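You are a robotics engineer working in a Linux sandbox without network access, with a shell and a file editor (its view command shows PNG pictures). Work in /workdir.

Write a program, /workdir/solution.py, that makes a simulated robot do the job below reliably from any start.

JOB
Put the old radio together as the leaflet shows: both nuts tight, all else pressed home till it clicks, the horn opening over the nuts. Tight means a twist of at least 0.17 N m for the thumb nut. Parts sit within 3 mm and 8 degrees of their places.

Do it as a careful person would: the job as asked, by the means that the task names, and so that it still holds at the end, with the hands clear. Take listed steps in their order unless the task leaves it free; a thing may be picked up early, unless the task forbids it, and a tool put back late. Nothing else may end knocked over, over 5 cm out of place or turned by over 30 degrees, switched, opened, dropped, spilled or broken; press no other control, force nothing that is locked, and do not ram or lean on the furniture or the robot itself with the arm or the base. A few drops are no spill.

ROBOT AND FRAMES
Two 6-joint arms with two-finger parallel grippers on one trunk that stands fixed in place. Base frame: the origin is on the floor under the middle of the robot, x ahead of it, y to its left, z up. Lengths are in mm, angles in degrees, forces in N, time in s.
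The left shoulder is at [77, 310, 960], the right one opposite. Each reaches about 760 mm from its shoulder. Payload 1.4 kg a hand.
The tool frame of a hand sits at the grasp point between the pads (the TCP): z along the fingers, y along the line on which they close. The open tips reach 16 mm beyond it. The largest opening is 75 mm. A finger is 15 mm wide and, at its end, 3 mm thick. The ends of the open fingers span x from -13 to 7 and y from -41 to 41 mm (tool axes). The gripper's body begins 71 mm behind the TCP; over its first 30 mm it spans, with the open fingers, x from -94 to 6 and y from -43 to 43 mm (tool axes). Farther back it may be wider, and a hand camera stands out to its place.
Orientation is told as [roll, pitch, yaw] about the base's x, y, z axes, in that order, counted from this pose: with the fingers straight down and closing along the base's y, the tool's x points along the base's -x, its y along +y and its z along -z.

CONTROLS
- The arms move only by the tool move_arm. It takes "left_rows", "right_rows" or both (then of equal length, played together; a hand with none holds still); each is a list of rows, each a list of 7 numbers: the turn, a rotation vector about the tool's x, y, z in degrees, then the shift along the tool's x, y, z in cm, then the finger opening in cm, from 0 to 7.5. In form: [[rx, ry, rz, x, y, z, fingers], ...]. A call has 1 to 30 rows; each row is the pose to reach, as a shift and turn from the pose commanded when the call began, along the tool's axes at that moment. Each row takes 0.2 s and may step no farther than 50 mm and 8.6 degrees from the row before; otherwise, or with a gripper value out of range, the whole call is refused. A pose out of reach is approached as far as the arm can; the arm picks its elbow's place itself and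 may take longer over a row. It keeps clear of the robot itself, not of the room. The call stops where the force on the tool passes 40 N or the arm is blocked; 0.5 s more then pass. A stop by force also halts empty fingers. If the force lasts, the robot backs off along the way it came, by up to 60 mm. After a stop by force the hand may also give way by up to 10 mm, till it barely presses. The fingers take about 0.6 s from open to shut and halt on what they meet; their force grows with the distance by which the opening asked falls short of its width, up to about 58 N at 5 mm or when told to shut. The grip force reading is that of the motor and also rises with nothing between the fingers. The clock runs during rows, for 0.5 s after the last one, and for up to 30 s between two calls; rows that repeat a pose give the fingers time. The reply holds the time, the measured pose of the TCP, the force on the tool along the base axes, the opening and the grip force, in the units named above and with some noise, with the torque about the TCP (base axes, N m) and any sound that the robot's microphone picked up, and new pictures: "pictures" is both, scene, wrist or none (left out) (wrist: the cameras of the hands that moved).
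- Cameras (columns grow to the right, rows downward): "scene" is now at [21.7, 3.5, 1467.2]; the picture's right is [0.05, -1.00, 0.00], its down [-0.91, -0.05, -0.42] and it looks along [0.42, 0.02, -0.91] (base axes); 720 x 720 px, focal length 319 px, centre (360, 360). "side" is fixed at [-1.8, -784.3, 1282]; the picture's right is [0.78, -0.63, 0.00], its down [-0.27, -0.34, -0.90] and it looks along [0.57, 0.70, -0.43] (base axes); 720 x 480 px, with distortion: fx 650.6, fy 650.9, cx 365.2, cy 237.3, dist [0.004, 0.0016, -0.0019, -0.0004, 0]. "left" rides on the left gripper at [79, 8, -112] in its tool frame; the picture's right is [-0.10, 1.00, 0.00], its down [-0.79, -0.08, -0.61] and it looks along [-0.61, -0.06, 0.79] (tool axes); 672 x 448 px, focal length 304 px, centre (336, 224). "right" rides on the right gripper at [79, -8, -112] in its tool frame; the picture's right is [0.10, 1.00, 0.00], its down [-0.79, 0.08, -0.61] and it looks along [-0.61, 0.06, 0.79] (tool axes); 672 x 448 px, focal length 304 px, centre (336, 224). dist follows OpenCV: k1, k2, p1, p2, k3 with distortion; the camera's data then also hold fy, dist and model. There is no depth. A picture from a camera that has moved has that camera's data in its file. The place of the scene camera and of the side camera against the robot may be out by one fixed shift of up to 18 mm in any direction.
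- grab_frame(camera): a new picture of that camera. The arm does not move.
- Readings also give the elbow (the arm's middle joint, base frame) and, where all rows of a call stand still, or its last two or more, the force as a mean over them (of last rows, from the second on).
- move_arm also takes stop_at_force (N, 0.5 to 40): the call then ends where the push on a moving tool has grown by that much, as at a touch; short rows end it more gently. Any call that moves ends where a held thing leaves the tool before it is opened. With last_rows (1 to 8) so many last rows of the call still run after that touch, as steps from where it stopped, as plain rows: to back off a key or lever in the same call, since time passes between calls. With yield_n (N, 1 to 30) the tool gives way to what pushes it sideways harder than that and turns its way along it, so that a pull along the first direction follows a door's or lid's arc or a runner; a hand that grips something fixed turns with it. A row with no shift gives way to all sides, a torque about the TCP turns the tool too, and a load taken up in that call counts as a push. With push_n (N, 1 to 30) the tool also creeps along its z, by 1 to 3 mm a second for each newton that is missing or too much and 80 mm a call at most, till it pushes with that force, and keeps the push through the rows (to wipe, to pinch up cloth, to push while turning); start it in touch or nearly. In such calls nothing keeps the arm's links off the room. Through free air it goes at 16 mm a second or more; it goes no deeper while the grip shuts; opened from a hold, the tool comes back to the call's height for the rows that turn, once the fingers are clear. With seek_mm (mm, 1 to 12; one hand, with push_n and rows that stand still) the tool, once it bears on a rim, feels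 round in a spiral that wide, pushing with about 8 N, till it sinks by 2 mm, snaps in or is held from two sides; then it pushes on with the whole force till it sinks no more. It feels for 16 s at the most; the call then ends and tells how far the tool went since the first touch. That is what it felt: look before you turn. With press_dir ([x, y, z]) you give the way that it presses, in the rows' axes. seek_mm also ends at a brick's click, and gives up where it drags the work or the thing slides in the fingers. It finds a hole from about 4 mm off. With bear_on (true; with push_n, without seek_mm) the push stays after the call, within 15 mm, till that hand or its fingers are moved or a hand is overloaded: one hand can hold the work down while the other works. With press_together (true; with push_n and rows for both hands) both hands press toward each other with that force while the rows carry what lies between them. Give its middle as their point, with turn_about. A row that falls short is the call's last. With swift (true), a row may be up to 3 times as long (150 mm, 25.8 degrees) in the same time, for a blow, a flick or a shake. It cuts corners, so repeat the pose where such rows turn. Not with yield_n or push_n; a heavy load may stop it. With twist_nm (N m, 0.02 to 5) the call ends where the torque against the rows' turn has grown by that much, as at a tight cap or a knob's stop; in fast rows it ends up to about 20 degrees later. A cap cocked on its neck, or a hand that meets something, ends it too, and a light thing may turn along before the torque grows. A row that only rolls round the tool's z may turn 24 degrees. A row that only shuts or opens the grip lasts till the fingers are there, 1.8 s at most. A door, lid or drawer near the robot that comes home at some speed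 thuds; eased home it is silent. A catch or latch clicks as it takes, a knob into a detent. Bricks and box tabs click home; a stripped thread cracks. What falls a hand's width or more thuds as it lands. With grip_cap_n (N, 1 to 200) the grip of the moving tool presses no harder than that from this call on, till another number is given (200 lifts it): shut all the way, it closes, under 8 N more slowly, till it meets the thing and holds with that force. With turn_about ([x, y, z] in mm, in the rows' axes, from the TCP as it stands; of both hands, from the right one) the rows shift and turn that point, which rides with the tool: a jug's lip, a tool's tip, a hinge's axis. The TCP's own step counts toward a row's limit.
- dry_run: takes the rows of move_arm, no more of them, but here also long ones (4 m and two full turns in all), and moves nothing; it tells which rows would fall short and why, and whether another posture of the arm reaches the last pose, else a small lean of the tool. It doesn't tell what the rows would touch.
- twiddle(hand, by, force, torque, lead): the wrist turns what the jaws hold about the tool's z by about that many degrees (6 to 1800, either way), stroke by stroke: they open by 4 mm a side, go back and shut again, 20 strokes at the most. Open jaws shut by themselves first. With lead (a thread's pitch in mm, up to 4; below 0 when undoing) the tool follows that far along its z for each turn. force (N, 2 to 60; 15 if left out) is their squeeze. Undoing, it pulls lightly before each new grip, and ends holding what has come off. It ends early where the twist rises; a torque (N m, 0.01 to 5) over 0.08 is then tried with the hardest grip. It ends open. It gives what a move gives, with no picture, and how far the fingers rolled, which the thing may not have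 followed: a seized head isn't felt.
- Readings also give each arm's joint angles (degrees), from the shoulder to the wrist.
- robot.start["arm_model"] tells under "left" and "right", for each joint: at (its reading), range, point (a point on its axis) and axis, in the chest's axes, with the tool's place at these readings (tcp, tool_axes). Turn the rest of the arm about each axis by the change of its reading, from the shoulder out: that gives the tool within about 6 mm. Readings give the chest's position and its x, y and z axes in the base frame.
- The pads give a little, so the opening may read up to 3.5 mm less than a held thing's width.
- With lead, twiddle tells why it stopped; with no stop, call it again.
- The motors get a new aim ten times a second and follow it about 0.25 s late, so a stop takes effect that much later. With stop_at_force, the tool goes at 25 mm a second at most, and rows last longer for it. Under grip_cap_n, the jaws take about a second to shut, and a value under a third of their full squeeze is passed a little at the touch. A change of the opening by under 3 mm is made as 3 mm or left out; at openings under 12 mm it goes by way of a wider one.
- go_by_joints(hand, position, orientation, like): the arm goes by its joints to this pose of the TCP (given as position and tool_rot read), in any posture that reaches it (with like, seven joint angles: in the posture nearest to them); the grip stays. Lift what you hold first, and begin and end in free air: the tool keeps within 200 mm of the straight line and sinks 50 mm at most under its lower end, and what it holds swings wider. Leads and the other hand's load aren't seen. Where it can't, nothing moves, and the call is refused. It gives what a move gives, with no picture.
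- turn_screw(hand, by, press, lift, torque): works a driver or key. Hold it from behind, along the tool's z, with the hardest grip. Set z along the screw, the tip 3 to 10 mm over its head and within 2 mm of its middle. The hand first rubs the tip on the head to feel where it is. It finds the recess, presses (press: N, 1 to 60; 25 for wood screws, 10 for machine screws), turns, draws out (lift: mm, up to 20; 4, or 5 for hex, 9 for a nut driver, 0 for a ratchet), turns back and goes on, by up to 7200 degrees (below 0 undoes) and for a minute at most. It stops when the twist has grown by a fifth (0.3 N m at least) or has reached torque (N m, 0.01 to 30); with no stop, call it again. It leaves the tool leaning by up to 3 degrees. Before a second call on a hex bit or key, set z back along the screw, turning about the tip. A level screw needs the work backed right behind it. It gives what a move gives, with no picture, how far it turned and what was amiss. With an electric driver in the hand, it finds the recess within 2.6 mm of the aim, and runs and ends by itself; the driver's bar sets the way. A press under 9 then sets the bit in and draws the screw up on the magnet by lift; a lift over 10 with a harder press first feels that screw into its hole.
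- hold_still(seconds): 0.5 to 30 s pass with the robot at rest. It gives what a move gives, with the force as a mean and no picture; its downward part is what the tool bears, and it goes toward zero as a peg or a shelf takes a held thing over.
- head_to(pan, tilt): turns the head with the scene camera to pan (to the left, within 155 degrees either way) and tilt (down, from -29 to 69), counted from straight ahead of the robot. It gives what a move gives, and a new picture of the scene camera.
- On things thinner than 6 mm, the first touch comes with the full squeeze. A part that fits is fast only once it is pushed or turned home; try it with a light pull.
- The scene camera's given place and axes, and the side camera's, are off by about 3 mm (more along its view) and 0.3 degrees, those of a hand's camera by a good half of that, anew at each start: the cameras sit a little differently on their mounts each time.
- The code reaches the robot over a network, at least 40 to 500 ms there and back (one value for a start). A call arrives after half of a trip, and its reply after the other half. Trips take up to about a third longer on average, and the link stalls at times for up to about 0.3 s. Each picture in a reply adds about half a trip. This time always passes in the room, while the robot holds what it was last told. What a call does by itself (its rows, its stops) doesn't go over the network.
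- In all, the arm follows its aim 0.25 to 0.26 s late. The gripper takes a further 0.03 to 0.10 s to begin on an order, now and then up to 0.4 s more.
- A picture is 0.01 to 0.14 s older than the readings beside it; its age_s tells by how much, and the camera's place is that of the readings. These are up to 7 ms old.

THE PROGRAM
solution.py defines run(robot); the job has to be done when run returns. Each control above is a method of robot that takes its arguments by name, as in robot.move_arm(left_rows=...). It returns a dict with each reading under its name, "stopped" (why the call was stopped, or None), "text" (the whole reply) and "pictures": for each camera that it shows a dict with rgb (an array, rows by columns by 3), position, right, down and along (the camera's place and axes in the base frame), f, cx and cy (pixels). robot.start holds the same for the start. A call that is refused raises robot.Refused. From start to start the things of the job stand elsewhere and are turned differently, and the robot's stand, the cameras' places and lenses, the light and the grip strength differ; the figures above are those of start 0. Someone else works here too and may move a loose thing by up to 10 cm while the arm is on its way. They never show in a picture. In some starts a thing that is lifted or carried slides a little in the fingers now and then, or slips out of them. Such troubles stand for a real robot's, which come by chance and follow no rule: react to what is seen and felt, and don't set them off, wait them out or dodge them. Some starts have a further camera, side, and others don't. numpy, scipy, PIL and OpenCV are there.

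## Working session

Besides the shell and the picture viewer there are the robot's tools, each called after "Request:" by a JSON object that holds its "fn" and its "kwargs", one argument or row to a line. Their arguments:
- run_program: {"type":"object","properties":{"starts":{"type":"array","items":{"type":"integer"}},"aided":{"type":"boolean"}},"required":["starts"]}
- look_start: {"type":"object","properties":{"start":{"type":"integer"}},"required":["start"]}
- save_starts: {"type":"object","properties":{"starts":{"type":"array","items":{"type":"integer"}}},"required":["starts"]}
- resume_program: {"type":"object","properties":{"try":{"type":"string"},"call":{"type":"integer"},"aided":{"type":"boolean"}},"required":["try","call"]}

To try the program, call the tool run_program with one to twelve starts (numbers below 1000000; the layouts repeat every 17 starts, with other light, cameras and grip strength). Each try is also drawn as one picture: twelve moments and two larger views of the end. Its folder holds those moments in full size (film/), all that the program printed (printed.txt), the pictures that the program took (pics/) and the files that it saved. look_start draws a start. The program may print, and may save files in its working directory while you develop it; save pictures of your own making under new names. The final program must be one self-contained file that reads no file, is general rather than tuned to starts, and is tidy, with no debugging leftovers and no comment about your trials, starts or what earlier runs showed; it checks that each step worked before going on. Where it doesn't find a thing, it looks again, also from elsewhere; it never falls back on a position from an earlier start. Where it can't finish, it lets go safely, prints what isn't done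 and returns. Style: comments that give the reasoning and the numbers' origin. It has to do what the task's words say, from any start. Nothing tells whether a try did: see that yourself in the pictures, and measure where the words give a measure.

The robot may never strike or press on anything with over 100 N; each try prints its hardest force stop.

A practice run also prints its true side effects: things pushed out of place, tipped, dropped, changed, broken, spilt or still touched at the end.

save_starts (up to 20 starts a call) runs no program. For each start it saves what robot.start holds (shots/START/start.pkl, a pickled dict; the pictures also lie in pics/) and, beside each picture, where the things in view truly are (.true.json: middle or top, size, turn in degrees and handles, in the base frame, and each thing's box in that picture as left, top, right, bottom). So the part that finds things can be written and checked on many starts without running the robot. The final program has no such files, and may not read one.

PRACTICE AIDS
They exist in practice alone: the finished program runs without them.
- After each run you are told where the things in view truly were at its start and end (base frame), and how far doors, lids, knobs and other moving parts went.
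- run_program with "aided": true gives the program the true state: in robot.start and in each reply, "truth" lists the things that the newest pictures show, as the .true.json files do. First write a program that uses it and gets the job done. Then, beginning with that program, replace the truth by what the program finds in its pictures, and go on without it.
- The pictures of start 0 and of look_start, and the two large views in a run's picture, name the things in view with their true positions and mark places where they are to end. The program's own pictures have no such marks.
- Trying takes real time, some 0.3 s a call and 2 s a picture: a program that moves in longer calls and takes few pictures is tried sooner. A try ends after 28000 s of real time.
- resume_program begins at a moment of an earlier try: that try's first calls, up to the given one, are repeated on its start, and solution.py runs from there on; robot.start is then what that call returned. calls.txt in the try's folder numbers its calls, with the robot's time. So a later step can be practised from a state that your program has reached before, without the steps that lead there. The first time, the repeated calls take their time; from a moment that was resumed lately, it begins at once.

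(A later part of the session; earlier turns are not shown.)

```bash
cd /workdir; cat src/c_vision.py src/d_arm.py
```

```text
# ---------------------------------------------------------------------------------------------
# Seeing. A shape is first matched by its colours, then fitted by its edges.
# ---------------------------------------------------------------------------------------------

# log(red / green), log(green / blue) and log(brightness), each less the table's, so that a
# camera's cast and the light drop out. Mean and spread of the pixels of each material.
PALETTE = [
    (WOOD, 0.8, (0.00, 0.00, -0.02), (0.02, 0.03, 0.10)),
    (WOOD, 0.2, (0.02, 0.01, -0.40), (0.03, 0.04, 0.22)),
    (BRASS, 0.5, (0.01, 0.30, -0.28), (0.05, 0.14, 0.22)),
    (BRASS, 0.2, (0.16, 0.62, -0.78), (0.07, 0.17, 0.18)),
    (BRASS, 0.3, (-0.07, 0.18, 0.08), (0.05, 0.14, 0.20)),
    (BLACK, 0.5, (0.00, 0.00, -1.15), (0.08, 0.15, 0.38)),
    (BLACK, 0.5, (-0.14, -0.25, -0.90), (0.05, 0.08, 0.32)),
    (CHROME, 0.6, (-0.17, -0.27, -0.36), (0.04, 0.06, 0.38)),
    (CHROME, 0.4, (-0.04, -0.07, -0.55), (0.05, 0.08, 0.24)),
    (RED, 1.0, (0.55, -0.19, -0.40), (0.16, 0.08, 0.25)),
    (GREEN, 1.0, (-0.54, -0.01, -0.55), (0.13, 0.07, 0.30)),
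    (BLUE, 1.0, (-0.41, -0.65, -0.45), (0.10, 0.11, 0.30)),
    (BROWN, 0.5, (0.10, -0.08, -0.58), (0.05, 0.07, 0.18)),
    (BROWN, 0.5, (0.13, 0.16, -1.00), (0.07, 0.12, 0.30)),
    (CREAM, 0.65, (-0.13, -0.14, 0.13), (0.04, 0.05, 0.20)),
    (CREAM, 0.35, (-0.05, -0.03, -0.40), (0.03, 0.04, 0.20)),
    (WHITE, 1.0, (-0.20, -0.31, 0.30), (0.03, 0.05, 0.14)),
    (PANEL, 1.0, (-0.15, -0.29, -0.82), (0.04, 0.06, 0.34)),
    (PINE, 1.0, (-0.02, -0.01, 0.09), (0.02, 0.03, 0.06)),
]
# Glossy things partly take on the look of what they mirror: material, look, share.
GLOSS = [(BROWN, CHROME, 0.12), (BROWN, CREAM, 0.12), (BLACK, CHROME, 0.15), (RED, BROWN, 0.15)]


class View:
    """A picture, the pose of its camera (x right, y down, z ahead) and which pixels count."""

    def __init__(self, picture, T=None):
        if T is None:
            axes = np.array([picture[k] for k in ("right", "down", "along")]).T
            T = pose(Rotation.from_matrix(axes).as_matrix(), picture["position"])
        self.T, self.f = T, picture["f"]
        self.centre = np.array([picture["cx"], picture["cy"]]) - 0.5
        self.rgb = cv2.GaussianBlur(picture["rgb"].astype(np.float32), (0, 0), 0.6)
        self.free = np.pad(np.ones(np.array(self.rgb.shape[:2]) - 2, np.uint8), 1)
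        self.wood = self.tone = self.evidence = None
        # How sharply the picture changes along x and along y, and the product of both, against
        # the sharpest change nearby. A change of hue counts double, as shading hardly alters it.
        grey = self.rgb.mean(2, keepdims=True)
        hues = np.dstack([grey, 1.15 * (self.rgb - grey)])
        along_y, along_x = np.gradient(hues, axis=(0, 1)) / (cv2.blur(grey, (7, 7))[..., None] + 20)
        ridges = np.stack([(along_x ** 2).sum(2), (along_y ** 2).sum(2), (along_x * along_y).sum(2)])
        self.ridges = ridges / (cv2.dilate(ridges[0] + ridges[1], np.ones((5, 5))) + 0.035 ** 2)

    @property
    def eye(self):
        return self.T[:3, 3]

    def project(self, points):
        p = carry(inv(self.T), points)
        return p[..., :2] / np.maximum(p[..., 2:], 20) * self.f + self.centre, p[..., 2]

    def ray(self, pixels):
        flat = (np.asarray(pixels) - self.centre) / self.f
        return unit(np.concatenate([flat, np.ones(flat.shape[:-1] + (1,))], -1) @ self.T[:3, :3].T)

    def on_level(self, pixels, z):
        ray = self.ray(pixels)
        return self.eye + ray * (z - self.eye[2]) / np.minimum(ray[..., 2:], -1e-3)

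    def at(self, image, pixels):
        """The image's values at these pixels, zero outside of it."""
        u, v = np.round(pixels).astype(int).T
        inside = (u >= 0) & (v >= 0) & (u < image.shape[1]) & (v < image.shape[0])
        return (image[v * inside, u * inside].T * inside).T

    def hide_hull(self, points, margin):
        pixels, depth = self.project(points)
        if depth.max() > 20:
            hull = cv2.convexHull(np.round(np.clip(pixels, -5000, 5000)).astype(np.int32))
            cv2.fillConvexPoly(self.free, hull, 0)
            cv2.polylines(self.free, [hull], True, 0, 2 * margin + 1)

    def covered(self, shape, points, margin, before=np.inf):
        """The pixels that a thing's points cover, up to the depth `before`, with a margin in mm."""
        pixels, depth = self.project(points)
        some = (depth > 20) & (depth < before) & (self.at(self.free + 1, pixels) > 0)
        covered = np.zeros_like(self.free)
        if some.any():
            covered[tuple(np.round(pixels[some]).astype(int).T[::-1])] = 1
            scale = self.f / max(np.median(depth[some]), 60)
            size = 2 * int(round((margin + 0.5 * shape.fine) * scale)) + 1
            covered = cv2.dilate(covered, np.ones((size, size)))
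        return covered > 0

    def hide(self, shape, points, margin, before=np.inf):
        self.free[self.covered(shape, points, margin, before)] = 0

    def read_colours(self, table_points, wood=None, usual=True):
        """Weighs for each pixel and material how much better it fits than the picture's mix.

        Only the `usual` pixels are asked for that mix and for the table's colour. That colour is
        read at `table_points`; where too few of them show, `wood` stands for it.
        """
        r, g, b = np.log(self.rgb + 8).transpose(2, 0, 1)
        tone = np.dstack([r - g, g - b, np.log(self.rgb.mean(2) + 8)])
        (pixels, depth), usual = self.project(table_points), self.free * usual > 0
        seen = self.at(tone, pixels[(depth > 20) & self.at(usual, pixels)])
        if len(seen) >= 60 or wood is None:
            # Shadows and most things are darker than the table.
            wood = np.median(seen[seen[:, 2] >= np.percentile(seen[:, 2], 35)], 0)
        self.wood, self.tone = wood, tone - wood
        fits = np.zeros((PINE + 1,) + self.free.shape, np.float32)
        for colour, share, mean, spread in PALETTE:
            off = (((self.tone - np.float32(mean)) / np.float32(spread)) ** 2).sum(2)
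            # Student's t with five degrees of freedom forgives glints and mixed pixels.
            fits[colour] += (1 + off / 5) ** -4 * float(share / np.prod(spread))
        for colour, look, share in GLOSS:
            fits[colour] += share * fits[look]
        fits += 0.05
        some = fits[:, ::4, ::4][:, usual[::4, ::4]]
        mix = np.maximum((some / some.sum(0)).sum(1) / (some.shape[1] + 1), 0.04)
        self.evidence = np.log(0.15 + 0.85 * fits / np.tensordot(mix / mix.sum(), fits, 1))

    def cover(self, shape, T, step):
        """The pixels, `step` apart, that the shape covers, the material at each and its point."""
        rays = unit(shape.points - carry(inv(T), self.eye))
        facing = (rays * shape.normals).sum(1)
        # Where chrome mirrors the table it looks like the table.
        mirrored = (rays - 2 * facing[:, None] * shape.normals) @ T[2, :3]
        colours = np.where((shape.colours == CHROME) & (mirrored < -0.04), WOOD, shape.colours)
        points = carry(T, shape.points[facing < 0])
        pixels, depth = self.project(points)
        order = np.argsort(depth)
        cells = np.round(pixels[order] / step).astype(int)
        first = np.unique(cells @ [1, 100000], return_index=True)[1]
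        return cells[first] * step, colours[facing < 0][order[first]], points[order[first]]

    def match(self, shape, poses, reach, grain=None):
        """The best of the poses, each also slid in the picture by up to `reach` mm.

        Gives the pose, the slide in pixels, the sum of the evidence and the agreeing share.
        """
        middle = carry(poses[0], shape.middle)
        scale = self.f / max(self.project(middle)[1], 60)
        step = int(max(1, round(scale * (grain or shape.radius / 20))))
        n = int(np.ceil(reach * scale / step))
        covers = [self.cover(shape, T, step) for T in poses]
        pixels = np.vstack([c[0] for c in covers])
        size = np.array(self.free.shape[::-1])
        low = np.clip(pixels.min(0), -n * step, size) - n * step
        high = np.clip(pixels.max(0), 0, size + n * step) + n * step
        u, v = [np.arange(a, max(b, a + 2 * n * step) + 1, step) for a, b in zip(low, high)]
        inside = np.outer((v >= 0) & (v < size[1]), (u >= 0) & (u < size[0]))
        rows, columns = np.ix_(np.clip(v, 0, size[1] - 1), np.clip(u, 0, size[0] - 1))
        evidence = self.evidence[:, rows, columns] * (self.free[rows, columns] * inside)
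        windows = sliding_window_view(evidence, (2 * n + 1, 2 * n + 1), (1, 2))
        # Of equally good slides the shortest is wanted.
        slides = np.stack(np.meshgrid(*[np.arange(-n, n + 1)] * 2), -1)
        toll = 0.02 * np.linalg.norm(slides, axis=2)
        best = (poses[0], np.zeros(2), -np.inf, 0.0)
        for T, (pixels, colours, _) in zip(poses, covers):
            cells = (pixels - low) // step - n
            some = ((cells >= 0) & (cells < windows.shape[2:0:-1])).all(1)
            each = windows[colours[some], cells[some, 1], cells[some, 0]]
            sums = each.sum(0) - toll
            k = np.unravel_index(sums.argmax(), sums.shape)
            if sums[k] * step ** 2 > best[2]:
                each = each[:, k[0], k[1]]
                share = (each > 0).sum() / max((each != 0).sum(), 0.4 * len(pixels))
                best = (T, slides[k] * step, sums[k] * step ** 2, share)
        return best

    def slid(self, shape, T, slide, how):
        """The pose moved by `slide` pixels: on its "level", "across" the view, or "swung"."""
        middle = carry(T, shape.middle)
        pixel = self.project(middle)[0]
        if how == "level":
            return shift(self.on_level(pixel + slide, middle[2]) - self.on_level(pixel, middle[2])) @ T
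        swung = swing(self.ray(pixel), self.ray(pixel + slide), self.eye)
        return swung @ T if how == "swung" else shift(carry(swung, middle) - middle) @ T

    def weigh(self, shape, T, moves):
        """How well colours and edges bear out the shape after each of these small moves from T."""
        scale = self.f / max(self.project(carry(T, shape.middle))[1], 60)
        step = max(1, scale * shape.radius / 16, 1.5 * scale * shape.fine)
        _, colours, inside = self.cover(shape, T, step)
        outline, normals = shape.edges(carry(inv(T), self.eye))
        nx, ny = unit((normals @ T[:3, :3].T @ self.T[:3, :3])[:, :2]).T

        def spots(points):
            p = (inv(self.T) @ moves)[:, :3] @ np.r_[points.T, np.ones((1, len(points)))]
            u, v = (p[:, :2] / np.maximum(p[:, 2:], 20) * self.f).transpose(1, 0, 2)
            u, v = [np.clip(a + c + 0.5, 0, size - 1).astype(int)
                    for a, c, size in zip((u, v), self.centre, self.free.shape[::-1])]
            return v, u, self.free[v, u]

        v, u, free = spots(inside)
        colour = (self.evidence[colours, v, u] * free).sum(1) * (step / scale) ** 2
        v, u, free = spots(carry(T, outline))
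        xx, yy, xy = self.ridges[:, v, u]
        across = xx * nx ** 2 + yy * ny ** 2 + 2 * xy * nx * ny
        edge = (np.maximum(3 * across - 2 * (xx + yy), 0) * free).sum(1) * 2 * shape.fine
        # 25 square mm of colour or 3 mm of edge count as one piece of evidence.
        return colour / 25 + edge / 3

    def hunt(self, shape, T, frame, spread):
        """The likeliest pose near T and its score; `spread` as in fit().

        Moves are drawn at random, each lot round the best tenth of the last.
        """
        random, spread = np.random.default_rng(0), np.array(spread, float)
        sixes, now = random.normal(0, 1.3, (900, 6)), pose()
        for lot in range(7):
            moves = frame @ shift(sixes[:, 3:] * spread[3:]) @ turn(sixes[:, :3] * spread[:3]) @ inv(frame)
            scores = self.weigh(shape, now @ T, moves @ inv(now)) - 0.5 * (sixes ** 2).sum(1)
            order = np.argsort(-scores)
            best, now = sixes[order[:30]], moves[order[0]]
            mixes = random.normal(0, 1.25 / np.sqrt(30), (270, 30))
            sixes = np.vstack([best, best[:8].mean(0) + mixes @ (best - best.mean(0))])
        return now @ T, scores.max()

    def fit(self, shape, T, frame, spread, widths=(1.5, 1.5, 1.0, 1.0, 0.8, 0.8)):
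        """Moves the pose till the shape's edges lie on the picture's.

        spread: how unsure the pose is about (degrees) and along (mm) the axes of `frame`.
        widths: how far off, in pixels, an edge is sought in each round.
        Gives the pose, the share of the visible edge that was found, and the weight matrix that
        the picture lends to these six moves.
        """
        total, prior = np.zeros(6), 1 / np.array(spread, float) ** 2
        for width in widths:
            points, normals = shape.edges(carry(inv(T), self.eye))
            points, normals = carry(T, points), normals @ T[:3, :3].T
            pixels, depth = self.project(points)
            seen = (depth > 40) & (self.at(self.free, pixels) > 0)
            if seen.sum() < 12:
                return T, 0.0, np.zeros((6, 6))
            points, normals, pixels, depth = points[seen], normals[seen], pixels[seen], depth[seen]
            across = (normals @ self.T[:3, :3])[:, :2]
            steps = np.arange(-3 * width - 0.5, 3 * width + 0.6, 0.5)
            probes = pixels[:, None] + steps[:, None] * unit(across)[:, None]
            rgb = cv2.remap(self.rgb, probes.astype(np.float32), None, cv2.INTER_LINEAR,
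                            borderMode=cv2.BORDER_REPLICATE)
            change = rgb[:, 2:] - rgb[:, :-2]
            grey = change.mean(2, keepdims=True)
            # A change of hue counts double, as shading and glints hardly alter it.
            sharp = grey[..., 0] ** 2 + 4 * ((change - grey) ** 2).mean(2)
            sharp /= (rgb.mean((1, 2))[:, None] + 20) ** 2
            pull = (sharp / (sharp.max(1, keepdims=True) + 0.03 ** 2)) ** 2
            pull *= np.exp(-0.5 * (steps[1:-1] / width) ** 2)
            off, found = (pull @ steps[1:-1]) / (pull.sum(1) + 1e-9), pull.max(1)
            slopes = normals * (self.f / depth / np.linalg.norm(across, axis=1))[:, None]
            slopes = slopes @ frame[:3, :3]
            slopes = np.c_[np.radians(np.cross(carry(inv(frame), points), slopes)), slopes]
            # Errors along an edge go together, so all points count as 40 at most, each good to
            # 0.3 px in the picture and to 0.2 mm in the shape.
            weights = found * min(1, 40 / (found.sum() + 1e-9)) / (0.3 ** 2 + (0.2 * self.f / depth) ** 2)
            weight = slopes.T @ (slopes * weights[:, None])
            move = np.linalg.solve(weight + np.diag(prior), slopes.T @ (weights * off) - prior * total)
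            total += move
            T = frame @ shift(move[3:]) @ turn(move[:3]) @ inv(frame) @ T
        return T, np.mean((found > 0.4) & (np.abs(off) < 0.7)), weight


# ---------------------------------------------------------------------------------------------
# The arms. Joints: swing, shoulder, elbow, wrist pitch, wrist yaw, roll. The lengths and
# ranges are those of robot.start["arm_model"].
# ---------------------------------------------------------------------------------------------

UPPER_ARM, FOREARM, WRIST, HAND = 264.0, np.array([245.0, 0, 60]), 74.0, np.array([44, 0, 166.3])
FINGERS_DOWN = np.diag([-1.0, 1, -1, 1])
STRETCHED = np.degrees(np.arctan2(FOREARM[2], FOREARM[0]))
# Besides the ranges: the elbow grows sluggish within 12 degrees of straight, and near a wrist
# yaw of 90 the pitch and the roll fall into one line.
JOINTS_LOW = np.array([-100, -86, STRETCHED + 12, -88, -78, -118])
JOINTS_HIGH = np.array([100, 116, 170, 88, 78, 118])
# How far each joint's friction lets the command stand off before it follows, in degrees.
JOINT_PLAY = np.array([0.05, 0.18, 0.18, 0.2, 0.24, 0.18])
# The joints as springs, in N m per degree, from the lag behind the command under a known push.
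STIFFNESS = np.radians([400, 400, 380, 11.5, 11.5, 11.5])


class Setback(Exception):
    """A step went wrong in a way that another try may mend."""


def about(axis, degrees):
    """turn() for one of the three axes, quick on large stacks."""
    i, j = (axis + 1) % 3, (axis + 2) % 3
    T = np.zeros(np.shape(degrees) + (4, 4))
    T[..., axis, axis] = T[..., 3, 3] = 1
    T[..., i, i] = T[..., j, j] = np.cos(np.radians(degrees))
    T[..., j, i] = np.sin(np.radians(degrees))
    T[..., i, j] = -T[..., j, i]
    return T


def finger_section(z):
    """A finger is a wedge: its extent along the tool's x, and its thickness, at this z."""
    return -1 - 0.85 * (16 - z), 7.0, np.interp(z, [-49, -18, 16], [25, 6, 3])


def hand_balls():
    """Balls that fill the shut hand and its camera: x, y, z in the tool's frame, the radius,
    and the share of the opening by which each moves along y."""
    balls = []
    for z in (14.5, 11, 7, 2, -4, -11, -18, -27, -38, -50, -62):
        back, front, thick = finger_section(z)
        r = thick / 2
        for x in spaced(back + r, front - r, max(4, (16 - z) / 3)):
            balls += [(x, side * r, z, r, side / 2) for side in (-1, 1)]
    balls += [(-88, side * 12, -64, 12, side / 2) for side in (-1, 1)]
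    balls += [(x, y, -83, 19, 0) for x, y in grid((-76, -54, -32, -10), (-25, 0, 25))]
    balls += [(x, y, z, 9, 0) for x, y, z in grid((-87, 1), (-36, 36), (-72, -94))]
    balls += [(-44, 0, -120, 38, 0), (-44, 0, -166, 50, 0), (10, 0, -130, 14, 0),
              (35, 0, -128, 14, 0), (60, 0, -125, 16, 0), (85, 0, -120, 29, 0)]
    return np.array(balls, float)


HAND_BALLS = hand_balls()


def hand_at(gap):
    return HAND_BALLS[:, :3] + np.multiply.outer(gap, np.outer(HAND_BALLS[:, 4], Y))


def hand_hulls(gap):
    """Convex pieces, in the tool's frame, of what the hand hides from its own camera."""
    def section(z, side):
        back, front, thick = finger_section(z)
        return grid((back, front), side * (gap / 2 + np.array([0, thick])), [z])

    return [grid((-94, 8), (-45, 45), (-66, -110))] + [
        np.vstack([section(z, side) for z in zs])
        for side in (-1, 1) for zs in ((16, -18), (-18, -49, -71))]


class Arm:
    """One arm. Joint angles are as the motors read them; tool poses are the calibrated ones."""

    def __init__(self, robot, name):
        self.robot, self.name, self.side = robot, name, 1 if name == "left" else -1
        self.base = np.array([60, 300 * self.side, 960.0])
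        self.parked = np.array([55 * self.side, 0, 90, 80, 0, 0.0])
        self.reply, self.gap = robot.start, 75.0
        # The joint angles last aimed at, and the command that was given for them.
        self.aim = self.command = self.q
        # Where the camera is meant to sit, from the task's figures.
        s = self.side
        axes = np.array([[-0.098 * s, 0.9952, 0], [-0.7868, -0.0773 * s, -0.6124],
                         [-0.6094, -0.0603 * s, 0.7906]]).T
        self.mount = pose(Rotation.from_matrix(axes).as_matrix(), (79, 7.7 * s, -112.3))
        # Calibrated: joint offsets (6), the base's shift, the camera's shift and its turn.
        self.errors = np.zeros(15)
        # The table's colour in this camera; the thing in the hand, its pose in the tool as it was
        # taken or has slid to, and that pose as last seen.
        self.wood = self.held = self.anchor = self.grip = None
        # The poses of part and tool when it was taken, and the sounds since they were last asked.
        self.taken, self.heard = None, ""

    def links(self, q, errors=None):
        """The frames of the elbow, the wrist's pitch joint and the tool."""
        errors = self.errors if errors is None else errors
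        q = np.moveaxis(q + errors[:6], -1, 0)
        elbow = (shift(self.base + errors[6:9]) @ about(2, q[0]) @ shift(20 * X) @ about(1, q[1])
                 @ shift(UPPER_ARM * Z) @ about(1, q[2] - 90))
        wrist = elbow @ shift(FOREARM) @ about(1, q[3] - 90)
        return elbow, wrist, (wrist @ shift(-WRIST * Z) @ about(0, q[4]) @ FINGERS_DOWN
                              @ about(2, q[5]) @ shift(HAND))

    def tool(self, q=None, errors=None):
        return self.links(self.q if q is None else q, errors)[2]

    def camera(self, q, errors=None):
        errors = self.errors if errors is None else errors
        return self.tool(q, errors) @ shift(errors[9:12]) @ self.mount @ turn(errors[12:])

    def joints(self, T, errors=None):
        """The joint angles for tool poses; the elbow comes out near 0 for those out of reach."""
        errors = self.errors if errors is None else errors
        centre, x, z = carry(T, -HAND) - self.base - errors[6:9], T[..., :3, 0], T[..., :3, 2]
        swung = np.arctan2(centre[..., 1], centre[..., 0])
        out = np.stack([np.cos(swung), np.sin(swung), 0 * swung], -1)
        left = np.cross(Z, out)
        yaw = (z * left).sum(-1)
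        along = unit(z - left * yaw[..., None])
        ahead = (along * out).sum(-1)
        r, h = (centre * out).sum(-1) - 20 - WRIST * ahead, centre[..., 2] - WRIST * along[..., 2]
        fore = np.linalg.norm(FOREARM)
        cos = (r * r + h * h - UPPER_ARM ** 2 - fore ** 2) / (2 * UPPER_ARM * fore)
        bend = np.arccos(np.clip(cos, -1, 1))
        shoulder = np.arctan2(r, h) - np.arctan2(fore * np.sin(bend), UPPER_ARM + fore * np.cos(bend))
        elbow = bend + np.radians(STRETCHED)
        pitch = np.arctan2(-along[..., 2], ahead) - shoulder - elbow + np.pi / 2
        x0 = np.cross(left, along)
        roll = np.arctan2((x * np.cross(z, x0)).sum(-1), (x * x0).sum(-1))
        return np.degrees(np.stack([swung, shoulder, elbow * (cos < 1), pitch,
                                    np.arcsin(np.clip(yaw, -1, 1)), roll], -1)) - errors[:6]

    def slack(self, q):
        """Degrees left to the nearest end of a range, as the joint reads and as it stands."""
        off = self.errors[:6]
        return np.minimum(q + np.minimum(off, 0) - JOINTS_LOW,
                          JOINTS_HIGH - q - np.maximum(off, 0)).min(-1)

    def balls(self, q, gap, loaded=False):
        """Centres and radii of balls round hand, wrist, forearm and, if loaded, the held part."""
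        elbow, wrist, tool = self.links(q)
        groups = [(carry(tool, hand_at(gap)), HAND_BALLS[:, 3]), (carry(wrist, [(0, 0, 0)]), [55]),
                  (carry(elbow, [(110, 0, 60), (175, 0, 60)]), [48, 48])]
        if loaded:
            points = carry(self.grip, self.held.kind.shape.sparse)
            groups.append((carry(tool, points), np.ones(len(points))))
        return np.concatenate([g[0] for g in groups], -2), np.concatenate([g[1] for g in groups])

    @property
    def q(self):
        """The joints' readings, by way of the tool's pose, which is given more finely."""
        rot = Rotation.from_euler("xyz", self.reply[self.name + "_tool_rot"], degrees=True)
        read = pose(rot.as_matrix(), self.reply[self.name + "_position"]) @ FINGERS_DOWN
        return self.joints(read, np.zeros(15))

    @property
    def opening(self):
        return self.reply[self.name + "_finger_gap"]

    @property
    def part(self):
        """The held part's pose."""
        return self.tool() @ self.grip

    @property
    def loaded(self):
        """No grip is narrower than 13 mm, and the pads give by 3.5 mm at most."""
        return self.held is not None and self.opening > 8

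    def play(self, commands, gaps=None, **options):
        """Gives the joints these commands, a row each. Tells whether the call ran through."""
        read = self.tool(np.vstack([self.command, commands]), np.zeros(15))
        moves = inv(read[0]) @ read[1:]
        gaps = np.clip(np.broadcast_to(self.gap if gaps is None else gaps, len(moves)), 0, 75)
        rows = np.c_[turn_of(moves), moves[:, :3, 3] / 10, gaps / 10]
        self.reply = self.robot.move_arm(**{self.name + "_rows": rows.tolist()}, **options)
        self.gap, self.command = gaps[-1], commands[-1]
        self.heard += str(self.reply.get("heard", ""))
        # A stop, or a row out of reach, makes the measured pose the commanded one.
        if self.reply["stopped"] or "is now the measured" in self.reply["text"]:
            self.aim = self.command = self.q
        return not self.reply["stopped"]

    def led(self, path):
        """The commands that take the joints along a path: each leads its joint by its play."""
        lead, leads = np.clip(self.command - self.aim, -JOINT_PLAY, JOINT_PLAY), []
        for step in np.diff(np.vstack([self.aim, path]), axis=0):
            lead = np.clip(lead + 6 * step, -JOINT_PLAY, JOINT_PLAY)
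            leads.append(lead)
        return path + leads

    def follow(self, path, free=True, **options):
        """Goes through these joint angles, a row each; `free` if it ends touching nothing."""
        for first in range(0, len(path), 30):
            some = path[first:first + 30]
            commands, self.aim = self.led(some), some[-1]
            if not self.play(commands, **options):
                return False
        if free:
            # What is still missing is sag. Booking the command as if it had been meant for where
            # the arm has got to makes up for that from here on.
            self.aim, self.command = self.q, self.command + self.q - self.aim
        return True

    def paced(self, path, speed):
        """Rows along a closely sampled path that ease in and out, at a share of the top speed."""
        tools = self.tool(path)
        # A row may take 50 mm and 8.6 degrees; some room is left for the lead.
        effort = np.max([np.linalg.norm(np.diff(tools[:, :3, 3], axis=0), axis=1) / 44,
                         np.linalg.norm(turn_of(inv(tools[:-1]) @ tools[1:]), axis=1) / 7.2,
                         np.abs(np.diff(path, axis=0)).max(1) / 8], 0) / speed
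        done = np.r_[0, np.cumsum(effort + 1e-9)]
        steps = np.r_[0.5, np.ones(max(0, int(np.ceil(done[-1] - 1.3)))), 0.6, 0.2, 0]
        marks = np.cumsum(steps) / steps.sum() * done[-1]
        return np.array([np.interp(marks, done, column) for column in path.T]).T

    def travel(self, path, speed=1.0, **options):
        return self.follow(self.paced(np.vstack([self.command, path]), speed), **options)

    def reaching(self, tools):
        """The joint angles for a row of tool poses that starts nearby."""
        path = self.joints(tools)
        # The soft ends of the ranges lie some degrees inside the real ones.
        if self.slack(path).min() < min(-3, self.slack(self.q) - 1):
            raise Setback("the way is out of reach")
        return path

    def straight(self, *poses, speed=0.3, **options):
        ends = (self.tool(),) + poses
        tools = np.concatenate([line(A, B, 4, 2) for A, B in zip(ends, poses)])
        return self.travel(self.reaching(tools), speed, **options)

    def levers(self, q, point):
        """The joints' torques (6 x 6) per N along, and per N m about, the axes through a point."""
        tools = self.tool(np.vstack([q, q + 0.01 * np.eye(6)]))
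        moves = tools[1:] @ inv(tools[0])
        return np.c_[(carry(moves, point) - point) / 1000, np.radians(turn_of(moves))] / np.radians(0.01)

    def wound(self, q, force, point=None):
        """The command that pushes straight down with so many N while the joints stand at q.

        A plain move downward would fold the soft wrist and shove the part sideways. So each joint
        is wound up by just the torque that this force, through `point` of the tool, asks of it.
        """
        tools = self.tool(q[..., None, :] + np.vstack([np.zeros(6), 0.01 * np.eye(6)]))
        z = carry(tools, np.zeros(3) if point is None else point)[..., 2] / 1000
        return q - force * (z[..., 1:] - z[..., :1]) / np.radians(0.01) / STIFFNESS

    def bear(self, T, force):
        """Aims the held part at the pose T nearby and pushes it down along the upright."""
        self.aim = self.joints(T @ inv(self.grip))
        wound = np.clip(self.wound(self.aim, force, self.grip[:3, 3]),
                        JOINTS_LOW - (0, 0, 8, 0, 0, 0), JOINTS_HIGH)
        return self.play(self.paced(np.linspace(self.command, wound, 10), 0.5))

    def couple(self, force):
        """The torque on the held part beyond that of this push. Readings are good to 0.15 N m."""
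        lever = (self.part[:3, 3] - self.tool()[:3, 3]) / 1000
        torque = self.reply[self.name + "_wrist_torque"] - np.cross(lever, force * Z)
        return torque - np.clip(torque, -0.15, 0.15)

    def twist(self, point):
        """The clockwise torque about the upright through `point`, from the wrist's wind-up."""
        levers, q = self.levers(self.q, point), self.q
        # The stiff joints' friction is worth about 1.5 N m, that of the wrist's 0.04.
        weights = 1 / (JOINT_PLAY * STIFFNESS)
        load = np.linalg.solve((levers.T * weights ** 2) @ levers + np.diag([0.1] * 3 + [10, 10, 1]),
                               levers.T @ (weights ** 2 * STIFFNESS * (self.command - q)))
        return -load[5]

    def fingers(self, gap, **options):
        self.play(np.tile(self.command, (2, 1)), gap, **options)

    def picture(self):
        return self.robot.grab_frame(camera=self.name)["pictures"][self.name]
```

```bash
cd /workdir; cat src/e_bench.py
```

```text
# ---------------------------------------------------------------------------------------------
# What is known of the table and all on it, and how the cameras keep that up to date.
# ---------------------------------------------------------------------------------------------

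class Thing:
    """T: its pose while it lies loose and is not lost. place: its pose in the cabinet.

    mistakes: points at which the head camera took something else for it.
    """

    def __init__(self, kind):
        self.kind, self.T, self.place, self.mistakes = kind, None, None, []

    @property
    def middle(self):
        return carry(self.T, self.kind.shape.middle)


def levelled(T):
    return swing(T[:3, 2], Z, T[:3, 3]) @ T


class Bench:
    def __init__(self):
        self.things = [Thing(kind) for kind in PARTS + [HOLDER]]
        self.cabinet = self.table = self.wall = self.rim = None
        self.head_error = pose()

    def pose_of(self, thing):
        return thing.T if thing.place is None else self.cabinet @ thing.place

    def standing(self, skip=None):
        """The shape and pose of all that stands or lies about."""
        return [(CABINET, self.cabinet)] + [
            (thing.kind.shape, self.pose_of(thing)) for thing in self.things
            if thing is not skip and self.pose_of(thing) is not None]

    def neighbours(self, thing, within):
        """The loose things that lie within about so many mm of this one, the nearest first."""
        def apart(other):
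            points = carry(inv(thing.T) @ other.T, other.kind.shape.sparse)
            return thing.kind.shape.quick_distance(points).min()

        others = [other for other in self.things if other is not thing and other.T is not None]
        return sorted([other for other in others if apart(other) < within], key=apart)

    def clearance(self, centres, radii, skip=None, table_grace=0):
        """The least room, up to 30 mm, that each set of balls has."""
        points = centres.reshape(-1, 3)
        radii = np.broadcast_to(radii, centres.shape[:-1]).ravel()
        x, z = points[:, 0], points[:, 2] - self.table
        # The leaflet leans back by 16 degrees; the robot's own stand ends at about x = 130.
        near = np.minimum.reduce([z + table_grace, 0.96 * (self.wall + 0.28 * z - x),
                                  np.maximum(x - 140, points[:, 2] - 1050)]) - radii
        low = np.flatnonzero(z - radii < 280)
        points, radii = points[low], radii[low]
        for shape, T in self.standing(skip):
            ends = carry(T, grid(*zip(shape.low, shape.high)))
            close = np.arange(len(low))
            for k in (1, 0, 2):
                off = np.abs(points[close, k] - ends[:, k].mean()) - np.ptp(ends[:, k]) / 2
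                close = close[off < radii[close] + 30]
            if len(close):
                room = shape.quick_distance(carry(inv(T), points[close])) - radii[close]
                near[low[close]] = np.minimum(near[low[close]], room)
        return np.minimum(near.reshape(centres.shape[:-1]).min(-1), 30)

    def inland(self, points):
        """How far the points lie inside the table's rim."""
        return -(points[..., :2] @ self.rim[:, :2].T + self.rim[:, 2]).max(-1)

    def bare_table(self, eye):
        """Points of the table that nothing should hide from `eye`."""
        points = grid(range(200, int(self.wall), 12), range(-700, 700, 12), [self.table])
        points = points[self.inland(points) > 15]
        rising = (eye - points) / np.maximum(eye[2] - points[:, 2:], 1)
        rays = points[:, None] + np.array([5, 30, 60])[:, None] * rising[:, None]
        return points[self.clearance(rays, 0, table_grace=99) > 10]

    def grounds(self, view):
        """Which pixels look onto the table, and which onto the panel."""
        pixels = np.stack(np.meshgrid(*map(np.arange, view.free.shape[::-1])), -1)
        below = view.on_level(pixels, self.table)
        on_panel = carry(inv(self.cabinet), view.on_level(pixels, self.cabinet[2, 3]))
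        on_panel = (np.abs(on_panel[..., :2]) < (84, 174)).all(-1) & (view.eye[2] > self.cabinet[2, 3])
        return (self.inland(below) > 0) & (below[..., 0] < self.wall - 5) & ~on_panel, on_panel

    @staticmethod
    def mute_greys(view, on_table, on_panel):
        """Floor, leaflet and panel are grey like some of the parts: there only hues count."""
        view.evidence = view.evidence.copy()
        grey = on_panel & (view.tone[..., 2] < -0.3) | ~on_table & ~on_panel
        for colour in (BLACK, CHROME, CREAM, BROWN, PINE):
            view.evidence[colour][grey] = np.minimum(view.evidence[colour][grey], 0)

    # ----- The head camera sees the whole table, to some 3 mm.

    def first_sight(self, picture):
        """Finds the cabinet, and from it the table. Tells whether that worked."""
        view = View(picture)
        ahead = np.array([520, 0, 800])
        view.read_colours(grid(range(330, 650, 15), range(-450, 450, 15), [740]))
        T, slide = view.match(CABINET, shift(ahead) @ turn(Z, np.arange(0, 360, 6)), 260, 8)[:2]
        T = view.slid(CABINET, T, slide, "level")
        T, slide = view.match(CABINET, T @ turn(Z, grid((0, 180), range(-4, 5, 2)).sum(1)), 15, 2.5)[:2]
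        T = view.slid(CABINET, T, slide, "level")
        T, found, _ = view.fit(CABINET, T, T, (0.3, 0.3, 2, 10, 10, 20), [2] * 4 + [1] * 5)
        TRACE("first sight", found)
        if found < 0.5:
            return False
        # The cabinet stands level, which takes the tilt out of the camera's given pose.
        self.cabinet, self.head_error = levelled(T), levelled(T) @ inv(T)
        self.table = self.cabinet[2, 3] - PANEL_HEIGHT
        # The leaflets stand behind the cabinet, so 40 mm behind it all is out of bounds.
        self.wall = self.cabinet[0, 3] + CABINET.high[0] + 40
        view.T = self.head_error @ view.T
        points = grid(range(100, 1000, 5), range(-1000, 1000, 5), [self.table])
        wood = view.at(view.evidence[WOOD], view.project(points)[0]).reshape(180, -1) > -0.5
        patches = ndimage.label(ndimage.binary_opening(wood, iterations=2))[0].ravel()
        # A row of parts may cut the wood in two, so all patches near the cabinet belong to it.
        near = patches[CABINET.distance(carry(inv(self.cabinet), points)) < 120]
        self.rim = ConvexHull(points[np.isin(patches, near[near > 0]), :2]).equations
        return True

    def survey(self, picture):
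        """Finds the cabinet and all loose things anew."""
        view = View(picture)
        view.T = self.head_error @ view.T
        view.read_colours(self.bare_table(view.eye))
        T, slide = view.match(CABINET, self.cabinet @ turn(Z, np.arange(-24, 25, 3)), 130, 4)[:2]
        T = view.slid(CABINET, T, slide, "level")
        T, found, _ = view.fit(CABINET, T, T, (0.01, 0.01, 2, 5, 5, 0.01), [2, 2, 1.5, 1, 1])
        # The arms are calibrated on the cabinet's first pose, so only a real move counts.
        moved = carry(T, CABINET.sparse) - carry(self.cabinet, CABINET.sparse)
        if found > 0.45 and np.abs(moved).max() > 3:
            self.cabinet = T
        self.find_things(view, [thing for thing in self.things if thing.place is None])

    def find_things(self, view, things):
        """Looks for these things all over the table and the panel."""
        view.hide(CABINET, carry(self.cabinet, CABINET.points[CABINET.colours != PANEL]), 2)
        for thing in self.things:
            if thing not in things and self.pose_of(thing) is not None:
                view.hide(thing.kind.shape, carry(self.pose_of(thing), thing.kind.shape.points), 3)
        on_table, on_panel = self.grounds(view)
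        view.read_colours(self.bare_table(view.eye), view.wood, on_table)
        self.mute_greys(view, on_table, on_panel)
        levels = np.where(on_panel, self.cabinet[2, 3], np.where(on_table, self.table, np.nan))
        # Large things of a plain colour first: a nut would fit into the brass of any of them.
        order = [HORN, GREEN_COIL, BLUE_COIL, RED_VALVE, GOLD_VALVE, LINK, SILVER_VALVE, BROWN_KNOB,
                 CREAM_KNOB, NUT, HOLDER]
        # What still lies where it did comes before all that, so that no twin is taken for it.
        sought = [thing for thing in things if not self.stayed(view, thing)]
        for thing in things:
            if thing not in sought:
                view.hide(thing.kind.shape, carry(thing.T, thing.kind.shape.points), 0)
        for thing in sorted(sought, key=lambda thing: order.index(thing.kind)):
            thing.T = self.search(view, thing, levels)
            if thing.T is not None:
                view.hide(thing.kind.shape, carry(thing.T, thing.kind.shape.points), 0)

    @staticmethod
    def stayed(view, thing):
        if thing.T is None:
            return False
        _, slide, _, share = view.match(thing.kind.shape, [thing.T], 6)
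        if share > 0.55 and np.abs(slide).max() > 2:
            thing.T = view.slid(thing.kind.shape, thing.T, slide, "level")
        return share > 0.55

    def search(self, view, thing, levels):
        """The pose of the best match for a thing, or None."""
        kind, shape = thing.kind, thing.kind.shape
        signs = np.maximum(view.evidence[kind.colour], 0) * view.free * np.isfinite(levels)
        signs = cv2.GaussianBlur(signs, (0, 0), 3)
        peaks = np.argwhere((signs == ndimage.maximum_filter(signs, 17)) & (signs > 0.1))
        peaks = peaks[np.argsort(-signs[tuple(peaks.T)])]
        mark = shape.points[shape.colours == kind.colour].mean(0)
        matches = []
        peaks = [peak for peak in peaks if np.isfinite(levels[tuple(peak)])]
        for v, u in peaks[:16 // len(kind.rests)]:
            for k, rest in enumerate(kind.rests):
                poses = kind.lying(levels[v, u] * Z, 15, [rest])
                poses = shift([view.on_level((u, v), p[2]) - p for p in carry(poses, mark)]) @ poses
                for some in np.array_split(poses, len(poses) // 7 + 1):
                    T, slide, score, _ = view.match(shape, some, 25 + shape.radius / 4)
                    odds = 1 if k < kind.usual else 0.6
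                    matches.append((score * odds, view.slid(shape, T, slide, "level"), odds))
        best, tried = (0, None), []
        for _, T, odds in sorted(matches, key=lambda match: -match[0]):
            ends = carry(T, [shape.middle, shape.middle + 20 * Z])
            if (len(tried) == 7 or any(np.abs(ends - other).max() < 6 for other in tried)
                    or any(np.abs(ends[0] - point).max() < 20 for point in thing.mistakes)):
                continue
            tried.append(ends)
            T, slide, score, share = view.match(shape, self.turned(kind, T, range(-9, 10, 3)), 5)
            T = view.slid(shape, T, slide, "level")
            T, found, _ = view.fit(shape, T, shift(carry(T, shape.middle)), (0.01, 0.01, 2, 2, 2, 0.01),
                                   (1, 1, 0.8))
            score *= (0.2 + found) * odds
            if share > 0.4 and score > best[0]:
                best = (score, T)
        return best[1]

    @staticmethod
    def turned(kind, T, degrees):
        if kind.round and abs(T[2, 2]) > 0.99:
            return T[None]
        return turn(Z, np.array(degrees), carry(T, kind.shape.middle)) @ T

    # ----- The hand cameras see to some tenths of a mm.

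    def look(self, arm):
        """A view of the hand's camera, without the fingers."""
        view = View(arm.picture(), arm.camera(arm.q))
        for hull in hand_hulls(arm.opening):
            view.hide_hull(carry(arm.tool(), hull), 2)
        view.read_colours(self.bare_table(view.eye), arm.wood, self.without(view, arm).free)
        arm.wood = view.wood
        TRACE("look", self, arm)
        return view

    def without(self, view, arm, shape=None, T=None):
        """The view less the held part, and less all that may hide some of `shape` at T."""
        view = copy.copy(view)
        view.free = view.free.copy()
        if arm.held:
            held = arm.held.kind.shape
            view.hide(held, carry(arm.part, held.points), 2)
        if shape:
            depth = view.project(carry(T, shape.middle))[1]
            for other, at in self.standing():
                if other is not shape or np.linalg.norm(at[:3, 3] - T[:3, 3]) > 1:
                    points = carry(at, other.points)
                    # Nothing below the panel hides it.
                    lowest = carry(T, shape.middle)[2] - 4 if shape is not CABINET else T[2, 3] + 1
                    view.hide(other, points[points[:, 2] > lowest], 1.5,
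                              np.inf if shape is CABINET else depth)
        return view

    def find_cabinet(self, view, arm, degrees):
        """The cabinet's pose as a hand sees it whose camera may point so many degrees wrong.

        Gives also the share of its edges found and the fit's weight, in the camera's axes.
        """
        view, T = self.without(view, arm, CABINET, self.cabinet), self.cabinet
        for spread, reach, grain in [(degrees, 20, 5), (degrees / 4, 8, 2.5)][int(degrees < 1):]:
            turns = turn(grid(*[(-spread, 0, spread)] * 3) @ view.T[:3, :3].T, 1, view.eye)
            T = view.slid(CABINET, *view.match(CABINET, turns @ T, reach + 3 * spread, grain)[:2], "swung")
        return view.fit(CABINET, T, view.T, [degrees] * 3 + [4 * degrees] * 3,
                        (4, 4, 3, 3, 2, 2, 1.5, 1.5, 1, 1, 0.8, 0.8))

    def find_socket(self, view, arm, at):
        """The cabinet's pose as seen close by, true above all at its point `at`; or None."""
        clear = self.without(view, arm, CABINET, self.cabinet)
        best = (None, 0.4)
        for reach in (0, 8, 25):
            T = self.cabinet
            if reach:
                turns = turn(Z, np.linspace(-reach, reach, 9) / 4, carry(T, at))
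                T = clear.slid(CABINET, *clear.match(CABINET, turns @ T, reach, 2)[:2], "level")
            T, found, _ = clear.fit(CABINET, T, T @ shift(at), (0.4, 0.4, 1, 3, 3, 2),
                                    (3, 3, 2, 2, 1.5, 1, 1, 0.8))
            TRACE("socket", clear, CABINET, T, found)
            best = max(best, (T, found), key=lambda fit: fit[1])
            if found > 0.65:
                break
        return best[0]

    def find_loose(self, view, arm, thing, roughly_known):
        """Corrects a loose thing's pose. Tells whether it was found."""
        kind, shape = thing.kind, thing.kind.shape
        view = self.without(view, arm, shape, thing.T)
        self.mute_greys(view, *self.grounds(view))

        def settled(T, spread, odds=1.0):
            T, score = view.hunt(shape, T, shift(carry(T, shape.middle)), spread)
            T, found, _ = view.fit(shape, T, shift(carry(T, shape.middle)),
                                   np.minimum(spread, (1, 1, 1, 0.7, 0.7, 0.7)), (1, 1, 0.8))
            share = view.match(shape, [T], 0)[3]
            TRACE("loose", view, shape, T, found, share, score)
            return odds * score, found, share, T

        # The head camera is good to 6 mm. Two views of a hand's camera agree within 2 mm.
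        fits = [settled(thing.T, (0.3, 0.3, 6, 6, 6, 0.3) if roughly_known else (0.3, 0.3, 1.5, 2, 2, 1.5))]
        if roughly_known and fits[0][1] < 0.75:
            # It may lie another way than the head camera thought, or lean on a neighbour.
            middle = carry(fits[0][3], shape.middle)
            for k, rest in enumerate(kind.rests):
                poses = kind.lying([*middle[:2], self.level(middle)], 10, [rest])
                T = view.slid(shape, *view.match(shape, poses, 25)[:2], "level")
                fits.append(settled(T, (0.3, 0.3, 5, 4, 4, 0.3), 0.9 if k < kind.usual else 0.75))
            fits.append(settled(max(fits, key=lambda fit: fit[0])[3], (8, 8, 4, 4, 4, 5), 0.75))
        _, found, share, T = max(fits, key=lambda fit: fit[0])
        if found < 0.75 and found + share < 1:
            return False
        thing.T = T
        return True

    def level(self, point):
        """The height of what lies under a point: the panel or the table."""
        over = (np.abs(carry(inv(self.cabinet), point)[:2]) < (80, 170)).all()
        return self.table + PANEL_HEIGHT * over

    def find_held(self, view, arm):
        """Corrects the held part's pose in the hand. Gives the share of its edges found."""
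        shape, tool, view = arm.held.kind.shape, arm.tool(), copy.copy(view)
        self.mute_greys(view, *self.grounds(view))
        for other, at in self.standing():
            # A colour tells nothing where it would show without the part, as at its own socket.
            for colour in np.intersect1d(other.colours, shape.colours):
                behind = view.covered(other, carry(at, other.points[other.colours == colour]), 2)
                view.evidence[colour][behind] = np.minimum(view.evidence[colour][behind], 0)
        pinch = tool @ shift(5 * Z)

        def settled(T, spread):
            T, found, _ = view.fit(shape, T, pinch, spread, (2, 1.5, 1, 1, 0.8))
            score = view.weigh(shape, T, pose()[None])[0]
            TRACE("held", view, shape, T, found, score)
            return score, found, T

        score, found, T = settled(tool @ arm.anchor, (1, 1.5, 1, 1, 0.5, 1))
        if found < 0.8:
            # Between flat pads it can only slide along them or swivel about the closing line.
            slid = settled(view.hunt(shape, T, pinch, (2, 10, 2, 4, 0.7, 4))[0], [0.7] * 6)
            if slid[0] > score + 0.1 * abs(score) + 2 and slid[1] > found + 0.08:
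                _, found, T = slid
                TRACE("slid", inv(tool @ arm.anchor) @ T)
                arm.anchor = inv(tool) @ T
        arm.grip = inv(tool) @ T
        return found
```

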